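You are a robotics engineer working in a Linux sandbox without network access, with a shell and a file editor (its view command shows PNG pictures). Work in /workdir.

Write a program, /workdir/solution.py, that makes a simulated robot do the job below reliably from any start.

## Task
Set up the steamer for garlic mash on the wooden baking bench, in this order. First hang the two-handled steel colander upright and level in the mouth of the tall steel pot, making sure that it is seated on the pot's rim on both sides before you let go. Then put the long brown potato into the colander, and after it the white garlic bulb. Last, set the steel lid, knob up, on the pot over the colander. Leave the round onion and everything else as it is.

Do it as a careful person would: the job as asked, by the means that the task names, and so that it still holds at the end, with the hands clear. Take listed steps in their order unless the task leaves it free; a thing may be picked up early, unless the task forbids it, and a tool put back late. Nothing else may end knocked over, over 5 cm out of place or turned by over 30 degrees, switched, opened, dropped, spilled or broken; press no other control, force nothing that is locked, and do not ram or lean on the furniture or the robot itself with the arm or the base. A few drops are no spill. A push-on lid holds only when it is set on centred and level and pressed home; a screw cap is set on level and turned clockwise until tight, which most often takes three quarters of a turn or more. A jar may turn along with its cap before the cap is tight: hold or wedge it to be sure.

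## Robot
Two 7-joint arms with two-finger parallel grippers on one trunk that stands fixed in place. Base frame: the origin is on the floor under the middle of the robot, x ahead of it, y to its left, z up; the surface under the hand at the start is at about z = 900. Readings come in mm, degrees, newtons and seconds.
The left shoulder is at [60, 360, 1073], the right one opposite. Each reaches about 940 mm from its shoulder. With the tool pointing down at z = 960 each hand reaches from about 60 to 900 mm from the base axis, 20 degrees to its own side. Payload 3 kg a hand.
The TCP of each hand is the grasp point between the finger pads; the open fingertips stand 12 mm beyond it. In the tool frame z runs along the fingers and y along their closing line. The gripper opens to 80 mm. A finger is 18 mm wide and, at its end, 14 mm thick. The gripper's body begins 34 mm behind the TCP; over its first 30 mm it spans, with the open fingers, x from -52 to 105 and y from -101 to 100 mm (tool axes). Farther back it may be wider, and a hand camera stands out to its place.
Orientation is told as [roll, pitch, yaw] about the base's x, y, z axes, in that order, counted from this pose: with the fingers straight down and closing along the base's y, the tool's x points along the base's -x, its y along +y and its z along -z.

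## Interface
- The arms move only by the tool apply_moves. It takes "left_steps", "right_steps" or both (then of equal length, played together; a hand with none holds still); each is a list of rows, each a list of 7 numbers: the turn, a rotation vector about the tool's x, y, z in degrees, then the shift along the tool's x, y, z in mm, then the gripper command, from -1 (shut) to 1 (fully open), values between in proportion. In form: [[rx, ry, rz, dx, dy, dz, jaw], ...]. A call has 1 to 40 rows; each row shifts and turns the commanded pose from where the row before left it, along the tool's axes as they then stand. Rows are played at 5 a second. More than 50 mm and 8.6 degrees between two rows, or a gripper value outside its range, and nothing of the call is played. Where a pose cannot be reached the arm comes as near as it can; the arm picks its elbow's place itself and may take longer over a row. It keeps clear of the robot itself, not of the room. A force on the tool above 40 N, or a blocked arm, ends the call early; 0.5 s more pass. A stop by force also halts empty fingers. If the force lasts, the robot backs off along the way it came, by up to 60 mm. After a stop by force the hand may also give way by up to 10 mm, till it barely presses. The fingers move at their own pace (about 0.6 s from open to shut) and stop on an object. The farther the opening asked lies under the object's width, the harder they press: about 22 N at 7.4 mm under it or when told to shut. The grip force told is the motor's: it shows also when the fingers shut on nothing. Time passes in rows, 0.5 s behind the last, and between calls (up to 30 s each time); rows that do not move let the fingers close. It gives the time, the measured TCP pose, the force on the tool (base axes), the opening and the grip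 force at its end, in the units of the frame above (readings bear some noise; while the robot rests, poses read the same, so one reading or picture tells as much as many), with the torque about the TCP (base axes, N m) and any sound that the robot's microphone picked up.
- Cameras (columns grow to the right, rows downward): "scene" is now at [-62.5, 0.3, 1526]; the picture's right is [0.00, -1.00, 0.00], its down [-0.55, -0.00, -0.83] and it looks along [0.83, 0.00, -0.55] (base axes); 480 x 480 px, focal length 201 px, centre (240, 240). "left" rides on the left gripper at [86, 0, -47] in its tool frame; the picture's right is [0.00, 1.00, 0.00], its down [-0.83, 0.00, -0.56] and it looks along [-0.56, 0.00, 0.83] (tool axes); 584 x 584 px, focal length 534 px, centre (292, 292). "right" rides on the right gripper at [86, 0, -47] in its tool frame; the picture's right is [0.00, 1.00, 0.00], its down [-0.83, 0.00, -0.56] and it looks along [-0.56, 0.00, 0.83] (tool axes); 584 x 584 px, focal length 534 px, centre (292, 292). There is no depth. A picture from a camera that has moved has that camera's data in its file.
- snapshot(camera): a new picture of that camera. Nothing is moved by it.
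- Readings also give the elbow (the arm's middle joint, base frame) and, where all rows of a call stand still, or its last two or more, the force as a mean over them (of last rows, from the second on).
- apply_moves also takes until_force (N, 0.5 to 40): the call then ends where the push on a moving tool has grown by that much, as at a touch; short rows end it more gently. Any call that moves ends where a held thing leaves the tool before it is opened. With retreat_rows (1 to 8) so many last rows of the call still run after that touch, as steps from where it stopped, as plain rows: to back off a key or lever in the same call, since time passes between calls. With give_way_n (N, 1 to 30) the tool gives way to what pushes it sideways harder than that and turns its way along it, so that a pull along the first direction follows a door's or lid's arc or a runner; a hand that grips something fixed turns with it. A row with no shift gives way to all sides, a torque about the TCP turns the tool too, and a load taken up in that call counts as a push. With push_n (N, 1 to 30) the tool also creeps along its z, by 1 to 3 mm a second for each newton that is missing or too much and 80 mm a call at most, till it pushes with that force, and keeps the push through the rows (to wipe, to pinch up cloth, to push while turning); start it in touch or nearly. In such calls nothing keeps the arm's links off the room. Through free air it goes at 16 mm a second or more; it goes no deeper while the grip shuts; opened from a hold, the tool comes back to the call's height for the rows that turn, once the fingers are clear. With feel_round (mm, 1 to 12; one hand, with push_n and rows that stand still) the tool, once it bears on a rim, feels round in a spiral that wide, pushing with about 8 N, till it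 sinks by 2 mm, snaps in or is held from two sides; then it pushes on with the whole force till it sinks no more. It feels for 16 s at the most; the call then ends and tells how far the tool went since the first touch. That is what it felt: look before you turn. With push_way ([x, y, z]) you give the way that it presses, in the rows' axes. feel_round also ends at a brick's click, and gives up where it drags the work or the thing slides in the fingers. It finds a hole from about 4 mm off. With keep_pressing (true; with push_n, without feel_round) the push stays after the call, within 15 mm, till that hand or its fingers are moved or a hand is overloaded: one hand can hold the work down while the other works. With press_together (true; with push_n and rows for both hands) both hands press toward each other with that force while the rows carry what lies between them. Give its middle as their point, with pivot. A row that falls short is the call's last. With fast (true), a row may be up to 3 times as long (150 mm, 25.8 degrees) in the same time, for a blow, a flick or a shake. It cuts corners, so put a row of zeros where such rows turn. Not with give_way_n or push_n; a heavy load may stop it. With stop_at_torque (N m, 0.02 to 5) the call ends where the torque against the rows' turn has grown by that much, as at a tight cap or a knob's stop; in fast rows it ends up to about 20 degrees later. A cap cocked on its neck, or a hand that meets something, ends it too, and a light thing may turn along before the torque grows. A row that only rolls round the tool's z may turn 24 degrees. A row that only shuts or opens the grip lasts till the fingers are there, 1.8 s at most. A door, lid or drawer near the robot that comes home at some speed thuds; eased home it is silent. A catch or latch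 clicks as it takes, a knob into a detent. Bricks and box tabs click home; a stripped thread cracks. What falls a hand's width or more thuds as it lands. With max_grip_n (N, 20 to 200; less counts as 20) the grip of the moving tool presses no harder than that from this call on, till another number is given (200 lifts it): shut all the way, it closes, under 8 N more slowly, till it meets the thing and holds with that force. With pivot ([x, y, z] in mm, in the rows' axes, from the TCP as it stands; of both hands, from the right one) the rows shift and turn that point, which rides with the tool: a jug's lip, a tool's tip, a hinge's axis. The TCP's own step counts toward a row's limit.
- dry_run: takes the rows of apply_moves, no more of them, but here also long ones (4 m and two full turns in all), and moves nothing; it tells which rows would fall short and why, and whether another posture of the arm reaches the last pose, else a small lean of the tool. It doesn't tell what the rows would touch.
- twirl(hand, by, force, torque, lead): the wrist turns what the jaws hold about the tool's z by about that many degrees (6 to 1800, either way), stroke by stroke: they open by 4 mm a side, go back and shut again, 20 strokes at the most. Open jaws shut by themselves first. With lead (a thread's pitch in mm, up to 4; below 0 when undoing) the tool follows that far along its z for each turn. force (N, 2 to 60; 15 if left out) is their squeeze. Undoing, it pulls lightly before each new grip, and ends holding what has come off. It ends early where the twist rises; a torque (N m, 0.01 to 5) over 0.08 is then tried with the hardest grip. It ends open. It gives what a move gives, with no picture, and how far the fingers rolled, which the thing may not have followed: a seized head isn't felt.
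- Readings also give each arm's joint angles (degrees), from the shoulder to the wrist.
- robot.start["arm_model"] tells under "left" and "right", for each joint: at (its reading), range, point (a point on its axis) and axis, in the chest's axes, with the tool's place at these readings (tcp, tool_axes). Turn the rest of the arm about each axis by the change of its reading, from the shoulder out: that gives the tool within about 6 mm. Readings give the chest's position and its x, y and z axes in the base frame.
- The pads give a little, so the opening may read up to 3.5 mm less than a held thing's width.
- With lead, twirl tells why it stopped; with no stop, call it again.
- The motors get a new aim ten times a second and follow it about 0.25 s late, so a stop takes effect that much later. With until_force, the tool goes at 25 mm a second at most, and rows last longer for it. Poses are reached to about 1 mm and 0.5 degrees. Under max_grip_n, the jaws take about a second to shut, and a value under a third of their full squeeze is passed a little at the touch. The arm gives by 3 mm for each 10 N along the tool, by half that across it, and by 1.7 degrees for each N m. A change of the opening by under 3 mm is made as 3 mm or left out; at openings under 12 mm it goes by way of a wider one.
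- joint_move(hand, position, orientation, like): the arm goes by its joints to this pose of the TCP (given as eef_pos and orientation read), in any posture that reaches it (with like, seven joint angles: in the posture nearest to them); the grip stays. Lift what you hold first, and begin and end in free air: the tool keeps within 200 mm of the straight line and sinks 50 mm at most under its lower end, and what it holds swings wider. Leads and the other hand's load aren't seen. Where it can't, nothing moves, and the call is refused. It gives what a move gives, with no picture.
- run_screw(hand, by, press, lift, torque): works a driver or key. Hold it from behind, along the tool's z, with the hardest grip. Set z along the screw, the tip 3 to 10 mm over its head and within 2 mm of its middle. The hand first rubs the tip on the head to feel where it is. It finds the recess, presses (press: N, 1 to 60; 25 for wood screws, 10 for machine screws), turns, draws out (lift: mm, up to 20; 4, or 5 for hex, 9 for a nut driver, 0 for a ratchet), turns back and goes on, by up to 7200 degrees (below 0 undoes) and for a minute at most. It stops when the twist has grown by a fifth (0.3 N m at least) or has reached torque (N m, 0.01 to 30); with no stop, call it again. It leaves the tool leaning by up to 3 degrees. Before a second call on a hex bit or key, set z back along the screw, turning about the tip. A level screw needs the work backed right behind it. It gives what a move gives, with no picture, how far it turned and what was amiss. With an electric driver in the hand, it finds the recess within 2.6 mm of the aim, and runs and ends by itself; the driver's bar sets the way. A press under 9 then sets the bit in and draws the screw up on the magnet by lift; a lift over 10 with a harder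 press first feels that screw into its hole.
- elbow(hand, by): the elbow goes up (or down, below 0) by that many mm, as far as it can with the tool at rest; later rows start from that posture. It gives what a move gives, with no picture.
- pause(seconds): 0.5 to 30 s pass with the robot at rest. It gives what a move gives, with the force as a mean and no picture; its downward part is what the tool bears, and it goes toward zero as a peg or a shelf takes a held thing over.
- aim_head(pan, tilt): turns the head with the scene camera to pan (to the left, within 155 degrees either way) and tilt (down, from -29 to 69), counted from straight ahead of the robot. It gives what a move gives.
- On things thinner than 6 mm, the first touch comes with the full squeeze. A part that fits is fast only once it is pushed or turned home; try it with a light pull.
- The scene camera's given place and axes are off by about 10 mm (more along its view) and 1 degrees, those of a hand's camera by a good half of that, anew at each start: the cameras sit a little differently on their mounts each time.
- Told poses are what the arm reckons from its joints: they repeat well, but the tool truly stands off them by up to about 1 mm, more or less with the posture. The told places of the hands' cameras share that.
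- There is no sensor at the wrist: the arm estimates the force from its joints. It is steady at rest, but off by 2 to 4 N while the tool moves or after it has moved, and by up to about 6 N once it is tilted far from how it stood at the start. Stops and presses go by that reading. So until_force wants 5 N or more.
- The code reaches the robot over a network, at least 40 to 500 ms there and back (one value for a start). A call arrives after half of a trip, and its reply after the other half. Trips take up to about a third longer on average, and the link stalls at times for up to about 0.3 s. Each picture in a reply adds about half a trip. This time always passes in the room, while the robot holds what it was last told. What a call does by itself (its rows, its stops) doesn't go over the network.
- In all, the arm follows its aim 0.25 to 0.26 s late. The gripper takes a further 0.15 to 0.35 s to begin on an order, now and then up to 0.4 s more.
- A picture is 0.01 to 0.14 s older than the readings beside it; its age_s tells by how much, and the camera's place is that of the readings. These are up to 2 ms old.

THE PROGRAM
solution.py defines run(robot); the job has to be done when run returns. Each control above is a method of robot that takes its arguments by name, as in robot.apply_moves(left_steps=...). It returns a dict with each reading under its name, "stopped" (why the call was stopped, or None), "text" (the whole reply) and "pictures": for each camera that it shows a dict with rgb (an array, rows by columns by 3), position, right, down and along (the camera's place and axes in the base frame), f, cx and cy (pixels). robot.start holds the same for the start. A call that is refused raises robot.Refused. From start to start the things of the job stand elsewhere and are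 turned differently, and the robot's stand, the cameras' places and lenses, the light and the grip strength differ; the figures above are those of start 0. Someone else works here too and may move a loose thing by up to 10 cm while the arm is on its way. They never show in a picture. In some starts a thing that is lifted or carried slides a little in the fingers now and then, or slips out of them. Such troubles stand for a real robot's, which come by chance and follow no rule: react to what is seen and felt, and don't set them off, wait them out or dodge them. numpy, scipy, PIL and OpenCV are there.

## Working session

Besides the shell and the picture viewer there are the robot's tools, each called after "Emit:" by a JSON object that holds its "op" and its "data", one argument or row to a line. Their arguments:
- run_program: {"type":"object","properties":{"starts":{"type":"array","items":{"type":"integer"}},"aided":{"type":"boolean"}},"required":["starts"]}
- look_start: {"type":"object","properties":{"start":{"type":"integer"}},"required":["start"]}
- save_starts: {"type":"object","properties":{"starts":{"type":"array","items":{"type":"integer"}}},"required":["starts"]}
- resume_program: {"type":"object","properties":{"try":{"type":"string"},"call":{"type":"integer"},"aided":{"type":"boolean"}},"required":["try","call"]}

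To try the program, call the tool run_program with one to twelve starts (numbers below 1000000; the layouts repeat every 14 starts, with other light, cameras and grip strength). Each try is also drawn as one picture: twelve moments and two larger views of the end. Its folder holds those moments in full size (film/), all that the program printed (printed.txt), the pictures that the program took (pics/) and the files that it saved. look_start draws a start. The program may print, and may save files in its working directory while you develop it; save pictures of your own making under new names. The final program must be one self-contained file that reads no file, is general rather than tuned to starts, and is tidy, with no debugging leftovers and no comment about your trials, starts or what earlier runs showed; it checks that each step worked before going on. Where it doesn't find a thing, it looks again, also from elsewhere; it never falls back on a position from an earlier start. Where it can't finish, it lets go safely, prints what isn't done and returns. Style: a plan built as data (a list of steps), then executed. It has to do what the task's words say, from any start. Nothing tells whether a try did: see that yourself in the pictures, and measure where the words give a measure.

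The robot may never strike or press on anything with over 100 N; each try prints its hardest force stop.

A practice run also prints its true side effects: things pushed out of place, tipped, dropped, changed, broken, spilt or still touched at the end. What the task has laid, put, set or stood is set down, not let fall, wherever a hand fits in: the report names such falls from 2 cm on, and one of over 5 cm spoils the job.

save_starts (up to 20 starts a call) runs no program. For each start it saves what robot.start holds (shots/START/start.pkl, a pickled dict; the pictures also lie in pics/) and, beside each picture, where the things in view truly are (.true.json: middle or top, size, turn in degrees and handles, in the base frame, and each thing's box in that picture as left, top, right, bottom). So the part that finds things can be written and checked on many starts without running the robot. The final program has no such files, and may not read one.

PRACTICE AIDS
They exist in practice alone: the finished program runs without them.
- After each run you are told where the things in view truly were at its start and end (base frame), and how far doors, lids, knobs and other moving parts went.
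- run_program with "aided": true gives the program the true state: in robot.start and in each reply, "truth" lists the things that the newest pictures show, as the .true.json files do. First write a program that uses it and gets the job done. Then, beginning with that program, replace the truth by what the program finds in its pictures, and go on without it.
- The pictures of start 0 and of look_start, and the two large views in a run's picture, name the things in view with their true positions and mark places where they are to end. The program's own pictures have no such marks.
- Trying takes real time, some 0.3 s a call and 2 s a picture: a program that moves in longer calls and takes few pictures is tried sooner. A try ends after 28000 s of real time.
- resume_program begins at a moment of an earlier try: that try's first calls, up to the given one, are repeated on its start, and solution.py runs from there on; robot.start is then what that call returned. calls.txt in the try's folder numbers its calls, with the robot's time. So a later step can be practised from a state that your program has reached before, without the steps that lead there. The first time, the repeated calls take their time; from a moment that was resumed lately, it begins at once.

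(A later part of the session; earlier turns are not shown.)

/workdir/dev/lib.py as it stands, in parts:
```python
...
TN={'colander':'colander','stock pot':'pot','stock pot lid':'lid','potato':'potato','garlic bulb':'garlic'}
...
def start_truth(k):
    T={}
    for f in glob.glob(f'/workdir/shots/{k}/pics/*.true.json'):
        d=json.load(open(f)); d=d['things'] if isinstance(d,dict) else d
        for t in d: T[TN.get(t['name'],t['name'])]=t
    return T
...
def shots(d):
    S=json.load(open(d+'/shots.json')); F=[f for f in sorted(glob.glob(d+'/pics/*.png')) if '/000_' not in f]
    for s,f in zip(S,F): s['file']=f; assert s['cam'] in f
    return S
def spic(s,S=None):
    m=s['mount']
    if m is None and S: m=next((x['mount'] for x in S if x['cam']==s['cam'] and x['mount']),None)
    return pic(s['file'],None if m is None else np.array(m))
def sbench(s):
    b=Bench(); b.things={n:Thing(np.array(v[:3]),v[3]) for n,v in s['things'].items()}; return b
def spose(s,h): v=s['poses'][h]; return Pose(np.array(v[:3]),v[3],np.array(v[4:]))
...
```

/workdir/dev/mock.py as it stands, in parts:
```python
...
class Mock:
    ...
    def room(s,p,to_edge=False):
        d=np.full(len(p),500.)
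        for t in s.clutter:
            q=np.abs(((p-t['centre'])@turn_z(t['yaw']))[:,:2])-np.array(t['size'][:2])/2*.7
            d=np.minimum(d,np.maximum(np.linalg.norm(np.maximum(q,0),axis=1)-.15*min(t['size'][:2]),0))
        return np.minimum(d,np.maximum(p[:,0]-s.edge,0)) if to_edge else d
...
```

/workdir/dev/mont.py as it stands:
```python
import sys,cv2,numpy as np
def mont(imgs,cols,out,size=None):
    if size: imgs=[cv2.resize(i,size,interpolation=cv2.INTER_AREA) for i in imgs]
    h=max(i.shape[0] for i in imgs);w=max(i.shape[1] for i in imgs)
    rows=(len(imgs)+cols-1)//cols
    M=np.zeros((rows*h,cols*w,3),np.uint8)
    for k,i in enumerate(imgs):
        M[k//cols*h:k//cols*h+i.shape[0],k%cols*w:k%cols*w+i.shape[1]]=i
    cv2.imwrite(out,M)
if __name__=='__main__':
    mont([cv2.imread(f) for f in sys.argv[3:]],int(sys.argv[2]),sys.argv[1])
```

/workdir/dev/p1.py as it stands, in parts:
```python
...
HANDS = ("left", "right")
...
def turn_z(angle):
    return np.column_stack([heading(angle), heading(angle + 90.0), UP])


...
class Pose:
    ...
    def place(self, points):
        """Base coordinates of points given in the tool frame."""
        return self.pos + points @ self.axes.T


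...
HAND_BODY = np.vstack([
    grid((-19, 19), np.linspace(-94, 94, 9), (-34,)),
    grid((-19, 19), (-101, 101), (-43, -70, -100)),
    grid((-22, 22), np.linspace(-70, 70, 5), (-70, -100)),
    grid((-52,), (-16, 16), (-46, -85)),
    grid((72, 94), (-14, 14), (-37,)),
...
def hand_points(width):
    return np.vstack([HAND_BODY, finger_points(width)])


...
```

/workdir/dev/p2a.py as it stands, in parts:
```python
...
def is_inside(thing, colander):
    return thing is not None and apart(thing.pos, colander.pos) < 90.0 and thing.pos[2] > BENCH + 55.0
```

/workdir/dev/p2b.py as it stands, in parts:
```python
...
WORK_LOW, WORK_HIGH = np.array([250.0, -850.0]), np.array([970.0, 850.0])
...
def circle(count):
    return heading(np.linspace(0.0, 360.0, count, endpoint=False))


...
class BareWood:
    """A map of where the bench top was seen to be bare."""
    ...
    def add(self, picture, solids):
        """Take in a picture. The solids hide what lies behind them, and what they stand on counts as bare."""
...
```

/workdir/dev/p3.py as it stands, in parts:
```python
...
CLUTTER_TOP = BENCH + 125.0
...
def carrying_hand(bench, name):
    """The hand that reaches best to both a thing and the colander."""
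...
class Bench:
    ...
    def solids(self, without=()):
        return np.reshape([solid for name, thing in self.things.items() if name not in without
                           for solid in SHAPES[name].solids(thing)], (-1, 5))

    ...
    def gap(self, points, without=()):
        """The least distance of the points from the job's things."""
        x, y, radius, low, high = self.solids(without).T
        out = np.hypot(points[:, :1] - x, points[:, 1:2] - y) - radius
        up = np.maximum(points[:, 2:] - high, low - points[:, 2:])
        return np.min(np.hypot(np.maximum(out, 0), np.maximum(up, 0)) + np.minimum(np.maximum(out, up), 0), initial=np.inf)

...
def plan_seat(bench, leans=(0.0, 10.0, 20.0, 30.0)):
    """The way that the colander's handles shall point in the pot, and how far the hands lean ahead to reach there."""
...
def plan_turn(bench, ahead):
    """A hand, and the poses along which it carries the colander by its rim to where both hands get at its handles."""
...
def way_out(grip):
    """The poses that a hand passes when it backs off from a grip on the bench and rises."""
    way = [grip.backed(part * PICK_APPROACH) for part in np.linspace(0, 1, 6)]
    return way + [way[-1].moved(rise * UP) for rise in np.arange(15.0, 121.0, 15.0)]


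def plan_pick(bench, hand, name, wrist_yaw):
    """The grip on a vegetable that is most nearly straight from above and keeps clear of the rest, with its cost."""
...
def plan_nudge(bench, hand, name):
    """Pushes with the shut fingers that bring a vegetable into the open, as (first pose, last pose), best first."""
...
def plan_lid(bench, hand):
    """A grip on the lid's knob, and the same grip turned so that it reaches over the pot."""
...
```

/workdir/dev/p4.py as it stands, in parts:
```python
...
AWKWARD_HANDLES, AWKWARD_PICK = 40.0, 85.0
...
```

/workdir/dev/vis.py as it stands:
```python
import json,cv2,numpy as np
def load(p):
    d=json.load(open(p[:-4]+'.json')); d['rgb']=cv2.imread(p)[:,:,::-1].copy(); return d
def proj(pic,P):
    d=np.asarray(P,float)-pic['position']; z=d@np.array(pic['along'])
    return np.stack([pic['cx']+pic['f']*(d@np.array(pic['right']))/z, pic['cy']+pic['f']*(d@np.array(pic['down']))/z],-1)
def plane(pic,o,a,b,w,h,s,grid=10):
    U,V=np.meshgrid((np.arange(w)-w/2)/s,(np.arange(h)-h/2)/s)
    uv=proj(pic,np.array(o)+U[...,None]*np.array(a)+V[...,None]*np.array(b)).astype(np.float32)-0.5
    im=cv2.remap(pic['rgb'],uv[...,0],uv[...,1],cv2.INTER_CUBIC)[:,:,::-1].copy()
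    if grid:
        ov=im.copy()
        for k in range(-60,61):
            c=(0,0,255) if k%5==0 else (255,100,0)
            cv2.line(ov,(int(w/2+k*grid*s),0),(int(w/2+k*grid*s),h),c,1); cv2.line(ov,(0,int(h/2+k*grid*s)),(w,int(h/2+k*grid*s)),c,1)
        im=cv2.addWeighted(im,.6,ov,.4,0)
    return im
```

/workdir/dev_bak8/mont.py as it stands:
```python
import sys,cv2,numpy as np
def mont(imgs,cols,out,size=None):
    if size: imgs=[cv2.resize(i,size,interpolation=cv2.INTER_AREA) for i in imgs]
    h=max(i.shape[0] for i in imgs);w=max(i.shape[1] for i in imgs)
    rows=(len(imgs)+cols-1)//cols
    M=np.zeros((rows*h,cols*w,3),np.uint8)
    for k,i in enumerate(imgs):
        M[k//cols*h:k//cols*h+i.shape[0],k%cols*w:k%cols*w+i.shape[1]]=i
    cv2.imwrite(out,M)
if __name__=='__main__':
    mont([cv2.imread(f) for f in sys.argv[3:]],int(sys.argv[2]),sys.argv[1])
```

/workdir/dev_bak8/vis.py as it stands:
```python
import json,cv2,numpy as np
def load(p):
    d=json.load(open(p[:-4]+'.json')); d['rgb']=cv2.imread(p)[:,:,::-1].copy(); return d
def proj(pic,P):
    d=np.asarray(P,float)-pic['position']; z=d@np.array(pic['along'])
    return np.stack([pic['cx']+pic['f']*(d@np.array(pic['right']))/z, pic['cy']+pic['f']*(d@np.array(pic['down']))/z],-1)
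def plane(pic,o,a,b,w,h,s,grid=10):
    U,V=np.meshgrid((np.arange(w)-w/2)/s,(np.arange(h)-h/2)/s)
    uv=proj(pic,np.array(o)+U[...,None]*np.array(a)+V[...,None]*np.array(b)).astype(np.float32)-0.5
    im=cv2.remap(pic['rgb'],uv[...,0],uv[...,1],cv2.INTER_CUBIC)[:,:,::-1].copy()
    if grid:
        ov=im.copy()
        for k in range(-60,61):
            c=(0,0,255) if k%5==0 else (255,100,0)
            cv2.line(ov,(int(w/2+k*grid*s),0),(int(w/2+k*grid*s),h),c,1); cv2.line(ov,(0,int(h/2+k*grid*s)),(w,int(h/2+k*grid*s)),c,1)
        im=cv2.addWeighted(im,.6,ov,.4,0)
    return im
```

```bash
cd /workdir && cat dev/mock.py dev/pm.sh dev/t_pick.py dev/ed.py; ls runs
```

```text
import sys; sys.path.insert(0,'/workdir/dev')
import lib
from lib import *
class Refused(Exception): pass
class Mock:
    Refused=Refused
    def __init__(s,k,rng=None):
        s.T=start_truth(k); st=pickle.load(open(f'/workdir/shots/{k}/start.pkl','rb'))
        s.P={h:tool_pose(st[h+'_eef_pos'],0.) for h in HANDS}; s.w=dict.fromkeys(HANDS,80.); s.t=0; s.held={}; s.pics=0; s.notes=[]
        z={'colander':STANDING_RIM.z,'pot':POT_RIM.z,'lid':LYING_RIM.z,'potato':925.5,'garlic':920.}
        s.things={n:Thing(at_height(s.T[n]['centre'],z[n]),float(s.T[n]['yaw'])-11*(n=='potato')) for n in z}
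        s.clutter=[t for n,t in s.T.items() if n not in z and 'size' in t and t.get('foot_top_z',[0])[0]>890 and max(t['size'][:2])<500]
        s.edge=s.things['pot'].pos[0]-335
        if rng is not None:
            n=rng.choice(list(z))
            for _ in range(100):
                t=Thing(s.things[n].pos+rng.uniform(40,100)*heading(rng.uniform(0,360)),s.things[n].yaw); ok=True
                b=Bench(); b.things=s.things
                for x,y,r,f,top in SHAPES[n].solids(t):
                    pts=np.vstack([np.array([x,y,zz])+r*circle(24) for zz in np.linspace(f,top,4)])
                    ok&=b.gap(pts,(n,))>8 and s.room(pts).min()>5 and x>s.edge+min(r,70)
                if ok: s.things[n]=t; s.notes.append(f'moved {n} {t.pos.round()} {t.yaw:.0f}'); break
        s.start=s.read()
    def room(s,p,to_edge=False):
        d=np.full(len(p),500.)
        for t in s.clutter:
            q=np.abs(((p-t['centre'])@turn_z(t['yaw']))[:,:2])-np.array(t['size'][:2])/2*.7
            d=np.minimum(d,np.maximum(np.linalg.norm(np.maximum(q,0),axis=1)-.15*min(t['size'][:2]),0))
        return np.minimum(d,np.maximum(p[:,0]-s.edge,0)) if to_edge else d
    def read(s,stopped=None):
        r=dict(stopped=stopped,text='',t=s.t)
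        for h,p in s.P.items():
            r[h+'_eef_pos']=p.pos.tolist(); r[h+'_orientation']=Rotation.from_matrix(p.axes@FINGERS_DOWN).as_euler('xyz',degrees=True)
            r[h+'_elbow']=rough_elbow(p,h); r[h+'_width']=s.w[h]; r[h+'_force']=[0,0,max(0,SEATED_BAR-p.pos[2])*3.3]; r[h+'_joint angles']=[0]*6+[SIDE[h]*(p.yaw-bearing(p.pos-SHOULDER[h]))]
        return r
    def pause(s,seconds): s.t+=seconds; return s.read()
    def dry_run(s,**k): return dict(text='')
    def snapshot(s,camera): s.pics+=1; return dict(pictures={camera:dict(position=np.zeros(3),right=[1,0,0],down=[0,1,0],along=[0,0,1],cx=1,cy=1,f=1,rgb=np.zeros((2,2,3)))})
    def apply_moves(s,left_steps=None,right_steps=None,until_force=None):
        R={h:r for h,r in(('left',left_steps),('right',right_steps)) if r}; s.t+=.7; stop=None
        for i in range(len(next(iter(R.values())))):
            s.t+=.2
            for h,rows in R.items():
                r=np.array(rows[i]); p=s.P[h]; assert np.linalg.norm(r[:3])<=8.6 and np.linalg.norm(r[3:6])<=50
                p=s.P[h]=Pose.of(p.pos+p.axes@r[3:6],p.axes@Rotation.from_rotvec(r[:3],degrees=True).as_matrix(),p.yaw)
                if not reaches(h,p): s.notes.append(f'unreach {h} {s.where()}')
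                b=Bench(); b.things=s.things; g=b.gap(p.place(hand_points(s.w[h])),[n for n in s.things if s.job.bench.things.get(n) is not None and(n in('colander',)or(n=='pot' and apart(p.pos,s.things['pot'].pos)<70)or apart(p.pos,s.things[n].pos)<60)]+[x[0] for x in s.held.values()])
                if g<3: s.notes.append(f'hit {h} {s.where()}')
                if 'nudge' in s.where():
                    s.w[h]=0
                elif r[6]==-1 and h not in s.held:
                    n=min(s.things,key=lambda n:min(np.linalg.norm(p.pos-s.things[n].pos),abs(apart(p.pos,s.things[n].pos)-130) if n=='colander' and p.pos[2]>1000 else 1e3)); t=s.things[n]
                    s.held[h]=(n,p.axes.T@(t.pos-p.pos),t.yaw-p.yaw); s.w[h]={'colander':5.,'potato':60.,'garlic':44.,'lid':40.}[n]
                elif r[6]>-1:
                    s.w[h]=40*(r[6]+1)
                    if h in s.held:
                        n=s.held.pop(h)[0]; t=s.things[n]
                        if n in('colander','lid'): s.things[n]=replace(t,pos=at_height(t.pos,min((x.z for x in RIMS[n]),key=lambda z:abs(z-t.pos[2]))))
                        else: s.notes.append(f'{h[0]} off {apart(t.pos,s.things["colander"].pos):.0f}@{bearing(t.pos-s.things["colander"].pos):.0f} fall {t.pos[2]-954.5-SHAPES[n].half[2]:.0f} lean {np.linalg.norm(p.lean):.0f}'); s.things[n]=replace(t,pos=at_height(t.pos,955.5+SHAPES[n].half[2]))
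                if h in s.held:
                    n,rel,dy=s.held[h]; s.things[n]=Thing(p.place(rel),p.yaw+dy)
                    if until_force and (n=='lid' and p.pos[2]<COVERING_KNOB or n in LUMPS and (p.pos[2]<s.place_z+1)): stop='touch'
            if stop: break
        return s.read(stop)
    def where(s):
        import traceback
        return '<'.join(f.name for f in traceback.extract_stack()[::-1] if hasattr(Job,f.name) and f.name not in('attempt','where'))
def test(k,rng=None):
    m=Mock(k,rng); job=m.job=Job(m); job.bench.bare.room=m.room; job.bench.bare.add=lambda *a:None
    def spot(p,n): job.bench.note(n,m.things[n]); return m.things[n]
    job.bench.spot=spot; job.bench.hints=lambda p,n:[m.things[n].pos+[15,-10,0]]
    lib.spot_rim=lambda *a:(0,0); lib.fit_mount=lambda *a:(np.zeros(6),.3); lib.locate_rim=lambda p,rim,near,*a:near
    pp=lib.__dict__.setdefault('_pp',lib.plan_place)
    def plan(*a): r=pp(*a); m.place_z=r[1].pos[2]; return r
    lib.plan_place=plan
    pt=lib.__dict__.setdefault('_pt',lib.plan_turn)
    def turn(b,a): h,path=pt(b,a); m.notes.append(f'turn {path[-1].yaw-path[0].yaw:.0f}'); return h,path
    lib.plan_turn=turn
    pk=lib.__dict__.setdefault('_pk',lib.plan_pick)
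    def pick(b,h,n,y): c,g=pk(b,h,n,y); m.notes.append(f'pick {n} {c:.0f}'+(f' lean {np.linalg.norm(g.lean):.0f}' if g and g.lean.any() else '')); return c,g
    pn=lib.__dict__.setdefault('_pn',lib.plan_nudge)
    def nudge(b,h,n):
        r=pn(b,h,n)
        if r: d=r[0][1].pos-r[0][0].pos; m.things[n]=replace(m.things[n],pos=m.things[n].pos+d-10*unit(d))
        m.notes.append(f'NUDGE {n} '+(f'{d.round()[:2]} y{r[0][0].yaw:.0f} lean {r[0][0].lean.round()[:2]}' if r else 'none')); return r
    lib.plan_nudge=nudge; job.bench.is_unmoved=lambda *a:True
    lib.plan_pick=pick
    t0=time.process_time(); ok=all(job.attempt(replace(s,tries=min(2,s.tries))) for s in PLAN)
    return ok,m,time.process_time()-t0
if __name__=='__main__':
    for k in map(int,sys.argv[1:]):
        ok,m,cpu=test(k%14,np.random.default_rng(k) if k>=100 else None)
        print(k,ok,f'{m.t:.0f}s pics {m.pics} cpu {cpu:.0f}',*dict.fromkeys(m.notes),sep=' | ')
#!/bin/bash
cd /workdir; a=("$@"); n=$(( (${#a[@]}+1)/2 )); python3 dev/mock.py "${a[@]:0:$n}" > /tmp/a.txt 2>&1 & python3 dev/mock.py "${a[@]:$n}" > /tmp/b.txt 2>&1; wait; cat /tmp/a.txt /tmp/b.txt
exec(open('/workdir/dev/lib.py').read())
def best(bench,hand,name,skews,aheads,asides,opening,above):
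    thing, lump = bench.things[name], SHAPES[name]; out=(-99,None)
    for skew,ht,ahead,aside,ab in product(skews,(-1,0,1),aheads,asides,above):
        grip=tool_pose(thing.pos+ab*UP,thing.yaw+skew+180*ht,ahead,aside)
        way=[grip.backed(p*PICK_APPROACH) for p in np.linspace(0,1,6)]; way+=[way[-1].moved(r*UP) for r in np.arange(15.,121.,15.)]
        if not(reaches(hand,way[0]) and reaches(hand,way[-1])): continue
        pts=np.vstack([p.place(hand_points(opening)) for p in way])
        if pts[:,2].min()<BENCH+4: continue
        g=bench.gap(pts,(name,))
        if g>out[0]: out=(g,(skew,ahead,aside,ab))
    return out
for hy in (75,120):
  for d in (160,175,190):
    for rel in (0,30,60,90):
        b=Bench(); pot=np.array([730,-50,POT_RIM.z]); b.things=dict(pot=Thing(pot,0.),colander=Thing(at_height(pot,HUNG_RIM.z),hy),potato=Thing(at_height(pot+d*heading(-105.),925.5),-15.+rel))
        if b.gap(POTATO.surface(b.things['potato']),('potato',))<0: continue
        a=best(b,'right','potato',(0,-20,20),(0,-15,15,-30,30),(0,-10,10,-20,20),80,(6,))
        c=best(b,'right','potato',(0,-20,20),(0,-15,15,-30,30,-45,45),(0,-10,10,-20,20,-28,28),74,(6,11))
        print(hy,d,rel,round(a[0]),a[1],'|',round(c[0]),c[1])
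def sub(f,*pairs):
    s=open(f).read()
    for a,b in pairs:
        assert s.count(a)==1,(f,a,s.count(a)); s=s.replace(a,b)
    open(f,'w').write(s)
def between(f,a,b,new):
    s=open(f).read(); i=s.index(a); j=s.index(b,i) if b else len(s); open(f,'w').write(s[:i]+new+s[j:])
002_start0
003_start0
004_start0
005_start0
006_start0
006_start5
007_start1
007_start3
007_start6
007_start9
008_start1
008_start3
008_start6
008_start9
009_start0
009_start10
009_start11
009_start12
009_start13
009_start2
009_start3
009_start4
009_start5
009_start7
009_start8
009_start9
010_start20
010_start21
010_start22
010_start23
010_start24
010_start25
010_start26
010_start27
010_start28
010_start29
010_start31
010_start33
011_start42
011_start43
011_start44
011_start45
011_start46
011_start48
011_start49
011_start50
011_start51
011_start52
011_start54
011_start55
```

```bash
cd /workdir && cat > dev/t_clut.py <<'EOF'
import sys; sys.path.insert(0,'/workdir/dev')
import lib
from lib import *
def benches(d):
    """the bench at each find of a vegetable/colander/lid that precedes a plan"""
    f=d+'/benches.pkl'
    if os.path.exists(f): return pickle.load(open(f,'rb'))
    S=shots(d); bare=BareWood(); out=[]
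    for i,s in enumerate(S[:-1]):
        if s['cam']=='scene' or not('find' in s['tag'] or 'calibrate' in s['tag']): continue
        if s['mount'] is None and 'view<calibrate'!=s['tag']: continue
        b=sbench(S[i+1]); bare.add(spic(s,S),b.solids())
        if S[i+1]['tag'].startswith('confirm') or 'potato' in s['T'] and s['tag']=='view<find<put_in':
            out.append(dict(i=i,tag=S[i+1]['tag'],things=S[i+1]['things'],poses=s['poses'],c=bare.to_clutter.copy(),e=bare.to_clutter_or_edge.copy(),at=S[i+1]['poses']))
        if i>45: break
    pickle.dump(out,open(f,'wb')); return out
def bench_of(s):
    b=sbench(s); b.bare.to_clutter,b.bare.to_clutter_or_edge=s['c'],s['e']; return b
def clutter(k):
    L=[]
    for f in glob.glob(f'/workdir/shots/{k}/pics/*.true.json'):
        d=json.load(open(f)); d=d['things'] if isinstance(d,dict) else d
        L+=[t for t in d if t['name'] not in TN and 'size' in t and t.get('foot_top_z',[0])[0]>890 and max(t['size'][:2])<500]
    return list({(t['name'],tuple(t['centre'])):t for t in L}.values())
def true_gap(C,p):
    best=(1e3,'')
    for t in C:
        sz=np.array(t['size'][:2])/2; q=np.abs(((p-t['centre'])@turn_z(t['yaw']))[:,:2])
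        r=min(sz)*(1 if abs(sz[0]-sz[1])<4 else .5)
        out=np.linalg.norm(np.maximum(q-(sz-r),0),axis=1)-r; up=p[:,2]-t['foot_top_z'][1]
        g=(np.hypot(np.maximum(out,0),np.maximum(up,0))+np.minimum(np.maximum(out,up),0)).min()
        best=min(best,(round(g),t['name']))
    return best
if __name__=='__main__':
    for d in sys.argv[1:]: print(d,[(s['i'],s['tag']) for s in benches(d)],flush=True)
EOF
(python3 dev/t_clut.py runs/010_start{20,21,22,23,24,25,26,27,28,29,31,33} > /tmp/a.txt 2>&1 & python3 dev/t_clut.py runs/011_start{42,43,44,45,46,48,49,50,51,52,55} runs/009_start3 > /tmp/b.txt 2>&1; wait; cat /tmp/a.txt /tmp/b.txt | cut -c1-330)
python3 - <<'EOF'
import sys; sys.path.insert(0,'/workdir/dev')
from t_clut import *
for t in sorted(clutter(3),key=lambda t:t['centre'][1]): 
    if t['centre'][0]<950: print(t['name'],t['centre'],t['size'],t['yaw'],t['foot_top_z'])
EOF
```

```text
runs/010_start20 [(12, 'confirm<turn_colander<hang_colander'), (14, 'confirm<hang_colander'), (20, 'confirm<put_in'), (25, 'confirm<put_in'), (30, 'confirm<set_lid'), (33, 'confirm<set_lid')]
runs/010_start21 [(13, 'confirm<turn_colander<hang_colander'), (15, 'confirm<hang_colander'), (21, 'confirm<put_in'), (23, 'confirm<put_in'), (28, 'confirm<put_in'), (33, 'confirm<set_lid')]
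runs/010_start22 [(11, 'confirm<turn_colander<hang_colander'), (13, 'confirm<hang_colander'), (19, 'confirm<put_in'), (24, 'confirm<put_in'), (29, 'confirm<set_lid')]
runs/010_start23 [(11, 'confirm<turn_colander<hang_colander'), (13, 'confirm<hang_colander'), (19, 'confirm<put_in'), (24, 'confirm<put_in'), (29, 'confirm<set_lid')]
runs/010_start24 [(12, 'confirm<turn_colander<hang_colander'), (15, 'confirm<turn_colander<hang_colander'), (17, 'confirm<hang_colander'), (23, 'confirm<put_in'), (28, 'confirm<put_in'), (33, 'confirm<set_lid')]
runs/010_start25 [(10, 'confirm<turn_colander<hang_colander'), (12, 'confirm<hang_colander'), (18, 'confirm<put_in'), (23, 'confirm<put_in'), (25, 'view<find<put_in'), (26, 'confirm<put_in'), (28, 'confirm<put_in'), (33, 'confirm<set_lid')]
runs/010_start26 [(11, 'confirm<hang_colander'), (17, 'confirm<put_in'), (22, 'confirm<put_in'), (27, 'confirm<set_lid')]
runs/010_start27 [(11, 'confirm<turn_colander<hang_colander'), (13, 'confirm<hang_colander'), (19, 'confirm<put_in'), (24, 'confirm<put_in'), (29, 'confirm<set_lid')]
runs/010_start28 [(11, 'confirm<turn_colander<hang_colander'), (14, 'confirm<hang_colander'), (20, 'confirm<put_in'), (25, 'confirm<put_in'), (30, 'confirm<set_lid')]
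runs/010_start29 [(12, 'confirm<turn_colander<hang_colander'), (14, 'confirm<hang_colander'), (20, 'confirm<put_in'), (25, 'confirm<put_in'), (30, 'confirm<set_lid'), (32, 'confirm<set_lid')]
runs/010_start31 [(10, 'confirm<turn_colander<hang_colander'), (13, 'confirm<hang_colander'), (19, 'view<find<put_in'), (20, 'confirm<put_in'), (25, 'confirm<put_in'), (30, 'confirm<set_lid')]
runs/010_start33 [(11, 'confirm<hang_colander'), (17, 'confirm<put_in'), (22, 'confirm<put_in'), (27, 'confirm<set_lid')]
runs/011_start42 [(11, 'confirm<turn_colander<hang_colander'), (14, 'confirm<turn_colander<hang_colander'), (16, 'confirm<hang_colander'), (22, 'confirm<put_in'), (27, 'confirm<put_in'), (32, 'confirm<set_lid<set_lid'), (36, 'confirm<set_lid<set_lid')]
runs/011_start43 [(11, 'confirm<turn_colander<hang_colander'), (13, 'confirm<hang_colander'), (16, 'confirm<hang_colander'), (22, 'confirm<put_in'), (27, 'confirm<put_in'), (32, 'confirm<set_lid<set_lid')]
runs/011_start44 [(11, 'confirm<turn_colander<hang_colander'), (13, 'confirm<hang_colander'), (18, 'confirm<hang_colander'), (24, 'confirm<put_in'), (29, 'confirm<put_in'), (34, 'confirm<set_lid<set_lid')]
runs/011_start45 [(10, 'confirm<turn_colander<hang_colander'), (12, 'confirm<hang_colander'), (20, 'view<find<put_in'), (21, 'view<find<put_in'), (22, 'view<find<put_in'), (23, 'view<find<put_in'), (24, 'view<find<put_in'), (25, 'view<find<put_in'), (26, 'view<find<put_in'), (27, 'confirm<put_in'), (32, 'confirm<put_in'), (37, '
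runs/011_start46 [(11, 'confirm<turn_colander<hang_colander'), (13, 'confirm<hang_colander'), (19, 'confirm<put_in'), (21, 'confirm<put_in'), (26, 'confirm<put_in'), (28, 'confirm<put_in'), (33, 'confirm<set_lid<set_lid'), (35, 'confirm<set_lid<set_lid')]
runs/011_start48 [(10, 'confirm<turn_colander<hang_colander'), (12, 'confirm<hang_colander'), (18, 'confirm<put_in'), (20, 'view<find<put_in'), (21, 'places_to_look<find<put_in'), (23, 'view<find<put_in'), (24, 'view<find<put_in'), (25, 'view<find<put_in'), (26, 'view<find<put_in'), (27, 'view<find<put_in'), (28, 'view<find<put_
runs/011_start49 [(11, 'confirm<turn_colander<hang_colander'), (13, 'confirm<hang_colander'), (19, 'confirm<put_in'), (24, 'confirm<put_in'), (29, 'confirm<set_lid<set_lid')]
runs/011_start50 [(11, 'confirm<turn_colander<hang_colander'), (13, 'confirm<hang_colander'), (19, 'confirm<put_in'), (24, 'confirm<put_in'), (29, 'confirm<set_lid<set_lid'), (32, 'confirm<set_lid<set_lid')]
runs/011_start51 [(11, 'confirm<turn_colander<hang_colander'), (14, 'confirm<hang_colander'), (20, 'confirm<put_in'), (25, 'confirm<put_in'), (30, 'confirm<set_lid<set_lid')]
runs/011_start52 [(10, 'confirm<turn_colander<hang_colander'), (13, 'confirm<turn_colander<hang_colander'), (15, 'confirm<hang_colander'), (21, 'confirm<put_in'), (26, 'confirm<put_in'), (31, 'confirm<set_lid<set_lid'), (36, 'confirm<set_lid<set_lid'), (41, 'confirm<set_lid<set_lid')]
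runs/011_start55 [(10, 'confirm<turn_colander<hang_colander'), (13, 'confirm<turn_colander<hang_colander'), (15, 'confirm<hang_colander'), (20, 'confirm<hang_colander'), (26, 'confirm<put_in'), (31, 'confirm<put_in'), (36, 'confirm<set_lid<set_lid')]
runs/009_start3 [(10, 'confirm<turn_colander<hang_colander'), (13, 'confirm<hang_colander'), (19, 'view<find<put_in'), (20, 'confirm<put_in'), (25, 'confirm<put_in'), (30, 'confirm<set_lid'), (32, 'confirm<set_lid')]
batter jug [813.0, 378.0, 960.0] [144.0, 96.0, 120.0] -160.0 [900.0, 1020.0]
```

```bash
cd /workdir && python3 - <<'EOF'
import sys; sys.path.insert(0,'/workdir/dev')
from t_clut import *
for k in sorted(map(int,os.listdir('shots'))):
    T=start_truth(k); print(k,T['pot']['centre'],[(t['name'][:10],t['centre'][:2]) for t in clutter(k)][:5])
A={}
for k in sorted(map(int,os.listdir('shots'))):
    for t in clutter(k): A.setdefault(t['name'],(k,t))
for n,(k,t) in A.items(): print(k,n,t['centre'],t['size'],t['yaw'],t['foot_top_z'])
EOF
ls runs/011_start45 runs/011_start45/pics | head -30
```

```text
0 [680.0, 0.0, 973.0] [('batter jug', [763.0, 428.0])]
1 [730.0, -50.0, 973.0] []
2 [694.0, -64.0, 973.0] []
3 [730.0, -50.0, 973.0] [('batter jug', [813.0, 378.0])]
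4 [730.0, -50.0, 973.0] []
5 [780.0, -100.0, 973.0] []
6 [780.0, -100.0, 973.0] []
7 [780.0, 0.0, 973.0] []
8 [680.0, -50.0, 973.0] []
9 [780.0, -50.0, 973.0] []
10 [680.0, -50.0, 973.0] []
11 [680.0, -50.0, 973.0] [('batter jug', [763.0, 378.0])]
12 [730.0, -50.0, 973.0] []
13 [680.0, -50.0, 973.0] []
14 [680.0, 0.0, 973.0] []
15 [730.0, -50.0, 973.0] []
16 [694.0, -64.0, 973.0] []
17 [730.0, -50.0, 973.0] [('popcorn ke', [750.0, -420.0]), ('walnut', [801.0, -274.0]), ('walnut', [800.0, -314.0]), ('walnut', [841.0, -266.0]), ('nut dish', [820.0, -290.0])]
18 [730.0, -50.0, 973.0] []
19 [780.0, -100.0, 973.0] [('batter jug', [863.0, 328.0])]
0 batter jug [763.0, 428.0, 960.0] [144.0, 96.0, 120.0] -160.0 [900.0, 1020.0]
17 popcorn kernel cup [750.0, -420.0, 938.0] [62.0, 62.0, 75.0] -90.0 [900.0, 975.0]
17 walnut [801.0, -274.0, 918.0] [37.0, 31.0, 30.0] -85.0 [897.0, 939.0]
17 nut dish [820.0, -290.0, 908.0] [110.0, 100.0, 16.0] -90.0 [900.0, 916.0]
runs/011_start45:
benches.pkl
calls.txt
film
film.png
log.txt
pics
printed.txt
shots.json
solution.py

runs/011_start45/pics:
000_left.json
000_left.png
000_right.json
000_right.png
000_scene.json
000_scene.png
002_scene.json
002_scene.png
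004_left.json
004_left.png
007_left.json
007_left.png
010_left.json
010_left.png
012_left.json
012_left.png
016_right.json
016_right.png
```

```bash
cd /workdir && cat > dev/t_clut2.py <<'EOF'
import sys; sys.path.insert(0,'/workdir/dev')
import lib
from t_clut import *
POTS={0:(680,0),1:(730,-50),2:(680,-50),3:(730,-50),4:(730,-50),5:(780,-100),6:(780,-100),7:(780,0),8:(680,-50),9:(780,-50),10:(680,-50),11:(680,-50),12:(730,-50),13:(680,-50)}
def world(k):
    o=np.array(POTS[k])-(730,-50)
    return [dict(name=n,centre=np.r_[o+c,0],size=s,yaw=y,foot_top_z=[900,t]) for n,c,s,y,t in [('cup',(750,-420),(62,62),0,975),('nuts',(820,-290),(110,100),90,939),('jug',(813,378),(144,96),-160,1020),('red',(880,-490),(200,200),0,990),('teal',(740,540),(160,160),0,965),('onion',(830,130),(76,76),0,975),('cracker',(960,-290),(120,120),0,1100)]]
def tg(C,poses,w): return true_gap(C,np.vstack([p.place(hand_points(w)) for p in poses]))
def show(d):
    k=int(d.split('start')[1])%14; C=world(k); out=[]
    for s in benches(d):
        b=bench_of(s); P={h:spose(s,h) for h in HANDS}
        if 'turn_colander' in s['tag']:
            h,path=plan_turn(b,plan_seat(b)[1]); out.append(f"turn {path[-1].yaw-path[0].yaw:.0f} to {path[-1].pos.round()[:2]} {tg(C,path,45)}")
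        elif 'put_in' in s['tag']:
            n='garlic' if is_inside(b.things.get('potato'),b.things['colander']) else 'potato'
            if n not in b.things or is_inside(b.things[n],b.things['colander']): continue
            h=carrying_hand(b,n); c,g=plan_pick(b,h,n,P[h].yaw)
            t=f"{n} {c:.0f}"+(f" y{g.yaw:.0f} l{g.lean.round()[:2]} {tg(C,way_out(g),80)}" if g else '')
            if c>AWKWARD_PICK:
                for f,l in plan_nudge(b,h,n)[:2]: t+=f" NUDGE {(l.pos-f.pos).round()[:2]} y{f.yaw:.0f} l{f.lean.round()[:2]} {tg(C,way_out(f)+way_out(l),0)} gap {b.gap(np.vstack([p.place(hand_points(0)) for p in way_out(f)]),(n,)):.0f}"
            out.append(t)
        elif 'set_lid' in s['tag']:
            g,e=plan_lid(b,carrying_hand(b,'lid')); out.append(f"lid y{g.yaw:.0f} l{np.linalg.norm(g.lean):.0f} {tg(C,[g],80)}")
    print(d[5:],k,*dict.fromkeys(out),sep=' | ',flush=True)
if __name__=='__main__':
    for d in sys.argv[1:]: show(d)
EOF
cat > dev/pc.sh <<'EOF'
#!/bin/bash
cd /workdir; python3 dev/t_clut2.py runs/010_start{20,21,22,23,24,25,26,27,28,29} > /tmp/a.txt 2>&1 & python3 dev/t_clut2.py runs/010_start{31,33} runs/011_start{42,44,45,46,51} runs/009_start3 > /tmp/b.txt 2>&1; wait; cat /tmp/a.txt /tmp/b.txt
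EOF
chmod +x dev/pc.sh; time dev/pc.sh | tee /tmp/old.txt
```

```text
010_start20 | 6 | turn 75 to [515. 208.] (91, 'jug') | potato 54 y80 l[ 5. 30.] (12, 'nuts') | garlic 1 y213 l[0. 0.] (241, 'onion') | lid y20 l10 (169, 'cup') | lid y20 l10 (191, 'cup')
010_start21 | 7 | turn 75 to [515. 308.] (91, 'jug') | potato 2 y93 l[0. 0.] (251, 'nuts') | potato 2 y94 l[0. 0.] (251, 'nuts') | garlic 0 y7 l[0. 0.] (267, 'onion') | lid y26 l18 (130, 'cup')
010_start22 | 8 | turn 75 to [406. 299.] (36, 'jug') | potato 1 y104 l[0. 0.] (215, 'nuts') | garlic 8 y-0 l[0. 0.] (274, 'nuts') | lid y27 l0 (146, 'cup')
010_start23 | 9 | turn 5 to [492. 383.] (181, 'jug') | potato 2 y74 l[0. 0.] (220, 'nuts') | garlic 1 y215 l[0. 0.] (227, 'onion') | lid y24 l18 (118, 'cup')
010_start24 | 10 | turn -90 to [560. 336.] (24, 'jug') | turn 75 to [536. 159.] (153, 'onion') | potato 2 y76 l[0. 0.] (239, 'nuts') | garlic 0 y4 l[0. 0.] (235, 'onion') | lid y27 l0 (123, 'cup')
010_start25 | 11 | turn 75 to [415. 257.] (91, 'jug') | potato 19 y120 l[ 15. -26.] (245, 'onion') | garlic 0 y5 l[0. 0.] (292, 'onion') | garlic 0 y6 l[0. 0.] (302, 'nuts') | garlic 0 y-3 l[0. 0.] (319, 'nuts') | garlic 0 y2 l[0. 0.] (308, 'nuts') | lid y26 l0 (99, 'cup')
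010_start26 | 12 | potato 0 y158 l[0. 0.] (231, 'nuts') | garlic 0 y-4 l[0. 0.] (276, 'onion') | lid y25 l10 (91, 'cup')
010_start27 | 13 | turn 75 to [416. 259.] (90, 'jug') | potato 2 y37 l[0. 0.] (227, 'nuts') | garlic 0 y8 l[0. 0.] (246, 'onion') | lid y27 l0 (81, 'cup')
010_start28 | 0 | turn 75 to [436. 350.] (36, 'jug') | potato 0 y186 l[0. 0.] (204, 'nuts') | garlic 8 y27 l[13.  7.] (245, 'nuts') | lid y30 l0 (92, 'cup')
010_start29 | 1 | turn 75 to [465. 258.] (91, 'jug') | potato 1 y112 l[0. 0.] (226, 'nuts') | garlic 10 y36 l[12.  9.] (235, 'nuts') | lid y25 l10 (137, 'cup')
010_start31 | 3 | turn 75 to [464. 287.] (91, 'jug') | potato 0 y175 l[0. 0.] (107, 'nuts') | potato 1 y17 l[0. 0.] (119, 'cup') | garlic 0 y-4 l[0. 0.] (291, 'onion') | lid y25 l10 (146, 'cup')
010_start33 | 5 | potato 2 y58 l[0. 0.] (205, 'nuts') | garlic 0 y-6 l[0. 0.] (267, 'onion') | lid y20 l10 (148, 'cup')
011_start42 | 0 | turn 75 to [437. 350.] (36, 'jug') | turn 74 to [418. 244.] (75, 'jug') | potato 0 y3 l[0. 0.] (250, 'nuts') | garlic 10 y-50 l[ 10. -12.] (205, 'onion') | lid y30 l0 (92, 'cup') | lid y30 l0 (93, 'cup')
011_start44 | 2 | turn -90 to [569. 231.] (17, 'jug') | potato 2 y92 l[0. 0.] (170, 'nuts') | garlic 3 y30 l[0. 0.] (230, 'nuts') | lid y25 l0 (116, 'cup')
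011_start45 | 3 | turn 75 to [465. 258.] (91, 'jug') | potato inf NUDGE [-109.   12.] y84 l[ 3. 30.] (-1, 'cup') gap 37 NUDGE [-109.   12.] y84 l[ 2. 15.] (7, 'nuts') gap 14 | potato inf NUDGE [-109.   11.] y84 l[ 3. 30.] (-1, 'cup') gap 37 NUDGE [-109.   11.] y84 l[ 2. 15.] (8, 'nuts') gap 13 | potato inf NUDGE [-109.   11.] y84 l[ 3. 30.] (-1, 'cup') gap 37 NUDGE [-109.   11.] y84 l[ 1. 15.] (8, 'nuts') gap 13 | potato inf NUDGE [-109.   13.] y83 l[ 2. 15.] (8, 'nuts') gap 15 NUDGE [-109.   13.] y83 l[ 4. 30.] (-3, 'cup') gap 38 | potato inf NUDGE [-109.   11.] y84 l[ 3. 30.] (0, 'cup') gap 36 NUDGE [-109.   11.] y84 l[ 1. 15.] (8, 'nuts') gap 12 | potato inf NUDGE [-109.   12.] y84 l[ 2. 15.] (8, 'nuts') gap 14 NUDGE [-109.   12.] y84 l[ 3. 30.] (-2, 'cup') gap 37 | potato 1 y-7 l[0. 0.] (154, 'nuts') | potato 1 y22 l[0. 0.] (111, 'cup') | garlic 0 y-3 l[0. 0.] (291, 'onion') | lid y25 l10 (143, 'cup')
011_start46 | 4 | turn 77 to [667. 253.] (66, 'jug') | potato 2 y89 l[0. 0.] (233, 'nuts') | potato 2 y84 l[0. 0.] (233, 'nuts') | garlic 1 y133 l[0. 0.] (236, 'onion') | garlic 0 y6 l[0. 0.] (274, 'nuts') | lid y25 l10 (135, 'cup') | lid y25 l10 (137, 'cup')
011_start51 | 9 | turn 5 to [492. 383.] (182, 'jug') | potato 2 y74 l[0. 0.] (220, 'nuts') | garlic 0 y212 l[0. 0.] (228, 'onion') | lid y23 l18 (119, 'cup')
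009_start3 | 3 | turn 75 to [465. 287.] (91, 'jug') | potato 0 y175 l[0. 0.] (107, 'nuts') | potato 1 y22 l[0. 0.] (114, 'cup') | garlic 0 y4 l[0. 0.] (292, 'onion') | lid y25 l10 (146, 'cup') | lid y25 l10 (144, 'cup')
real	0m11.811s
user	0m17.636s
sys	0m0.679s
```

```bash
cd /workdir && cat > dev/t.py <<'EOF'
import sys; sys.path.insert(0,'/workdir/dev')
from t_clut2 import *
def st(b,way,w):
    P=np.array([p.place(hand_points(w)) for p in way]); room=b.bare.room(P.reshape(-1,3)).reshape(P.shape[:2])
    o=''
    for m in (8,25):
        H=np.clip(1-room/m,0,1)*np.maximum(CLUTTER_TOP-P[...,2],0)
        o+=f' | m{m} max {H.max():.0f} bodymax {H[:,:len(HAND_BODY)].max():.0f} meanmax {H.max(0).mean():.1f} mean {H.mean():.2f}'
    return o+f' camroom {room[:,60:66].min():.0f}'
s=benches('runs/011_start45')[2]; b=bench_of(s); C=world(3)
for f,l in plan_nudge(b,'right','potato')[:14]:
    print((l.pos-f.pos).round()[:2],f'y{f.yaw:.0f}',f.lean.round()[:2],tg(C,way_out(f),0),'gap',round(b.gap(np.vstack([p.place(hand_points(0)) for p in way_out(f)+way_out(l)]),('potato',))),st(b,way_out(f),0))
im=np.clip(b.bare.to_clutter*4,0,255).astype(np.uint8); im[b.bare.to_clutter>0]=np.maximum(im[b.bare.to_clutter>0],90)
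im=cv2.cvtColor(cv2.resize(im,None,fx=6,fy=6,interpolation=0),cv2.COLOR_GRAY2BGR)
for (f,l),c in zip(plan_nudge(b,'right','potato')[:2],((0,0,255),(0,200,0))):
    for p in way_out(f):
        for q in p.place(hand_points(0)):
            if q[2]<985: cv2.circle(im,tuple((((q[:2]-WORK_LOW)/8+.5)*6)[::-1].astype(int)),1,c,-1)
cv2.imwrite('dev/o.png',im[::-1,::-1])
s=benches('runs/010_start20')[2]; b=bench_of(s); c,g=plan_pick(b,'right','potato',100); print('L6',c,st(b,way_out(g),80))
EOF
python3 dev/t.py
```

```text
[-109.   12.] y84 [ 3. 30.] (-1, 'cup') gap 17  | m8 max 79 bodymax 79 meanmax 7.1 mean 1.11 | m25 max 79 bodymax 79 meanmax 10.6 mean 1.99 camroom 13
[-109.   12.] y84 [ 2. 15.] (7, 'nuts') gap 14  | m8 max 71 bodymax 71 meanmax 4.7 mean 0.82 | m25 max 71 bodymax 71 meanmax 7.9 mean 1.40 camroom 29
[-70.   8.] y84 [ 3. 30.] (-1, 'cup') gap 36  | m8 max 79 bodymax 79 meanmax 7.1 mean 1.11 | m25 max 79 bodymax 79 meanmax 10.6 mean 1.99 camroom 13
[-70.   8.] y84 [ 2. 15.] (7, 'nuts') gap 10  | m8 max 71 bodymax 71 meanmax 4.7 mean 0.82 | m25 max 71 bodymax 71 meanmax 7.9 mean 1.40 camroom 29
[ 56. -41.] y54 [18. 24.] (69, 'nuts') gap 26  | m8 max 0 bodymax 0 meanmax 0.0 mean 0.00 | m25 max 0 bodymax 0 meanmax 0.0 mean 0.00 camroom 206
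[ 56. -41.] y54 [ 9. 12.] (64, 'nuts') gap 9  | m8 max 0 bodymax 0 meanmax 0.0 mean 0.00 | m25 max 0 bodymax 0 meanmax 0.0 mean 0.00 camroom 194
[-56.  41.] y54 [18. 24.] (9, 'nuts') gap 26  | m8 max 60 bodymax 60 meanmax 2.3 mean 0.35 | m25 max 60 bodymax 60 meanmax 3.9 mean 0.58 camroom 77
[-89.  65.] y54 [18. 24.] (9, 'nuts') gap 29  | m8 max 60 bodymax 60 meanmax 2.3 mean 0.35 | m25 max 60 bodymax 60 meanmax 3.9 mean 0.58 camroom 77
[ 89. -65.] y54 [18. 24.] (69, 'nuts') gap 27  | m8 max 0 bodymax 0 meanmax 0.0 mean 0.00 | m25 max 0 bodymax 0 meanmax 0.0 mean 0.00 camroom 206
[ 89. -65.] y54 [ 9. 12.] (64, 'nuts') gap 15  | m8 max 0 bodymax 0 meanmax 0.0 mean 0.00 | m25 max 0 bodymax 0 meanmax 0.0 mean 0.00 camroom 194
[70. -8.] y84 [ 2. 15.] (63, 'nuts') gap 10  | m8 max 0 bodymax 0 meanmax 0.0 mean 0.00 | m25 max 0 bodymax 0 meanmax 0.0 mean 0.00 camroom 153
[109. -12.] y84 [ 2. 15.] (63, 'nuts') gap 11  | m8 max 0 bodymax 0 meanmax 0.0 mean 0.00 | m25 max 0 bodymax 0 meanmax 0.0 mean 0.00 camroom 153
[-56.  41.] y54 [ 9. 12.] (15, 'nuts') gap 6  | m8 max 61 bodymax 61 meanmax 2.6 mean 0.40 | m25 max 61 bodymax 61 meanmax 4.6 mean 0.73 camroom 76
[-89.  65.] y54 [ 9. 12.] (15, 'nuts') gap 6  | m8 max 61 bodymax 61 meanmax 2.6 mean 0.40 | m25 max 61 bodymax 61 meanmax 4.6 mean 0.73 camroom 76
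L6 52.89889763272099  | m8 max 74 bodymax 74 meanmax 3.3 mean 0.61 | m25 max 74 bodymax 74 meanmax 4.7 mean 0.86 camroom 69
```

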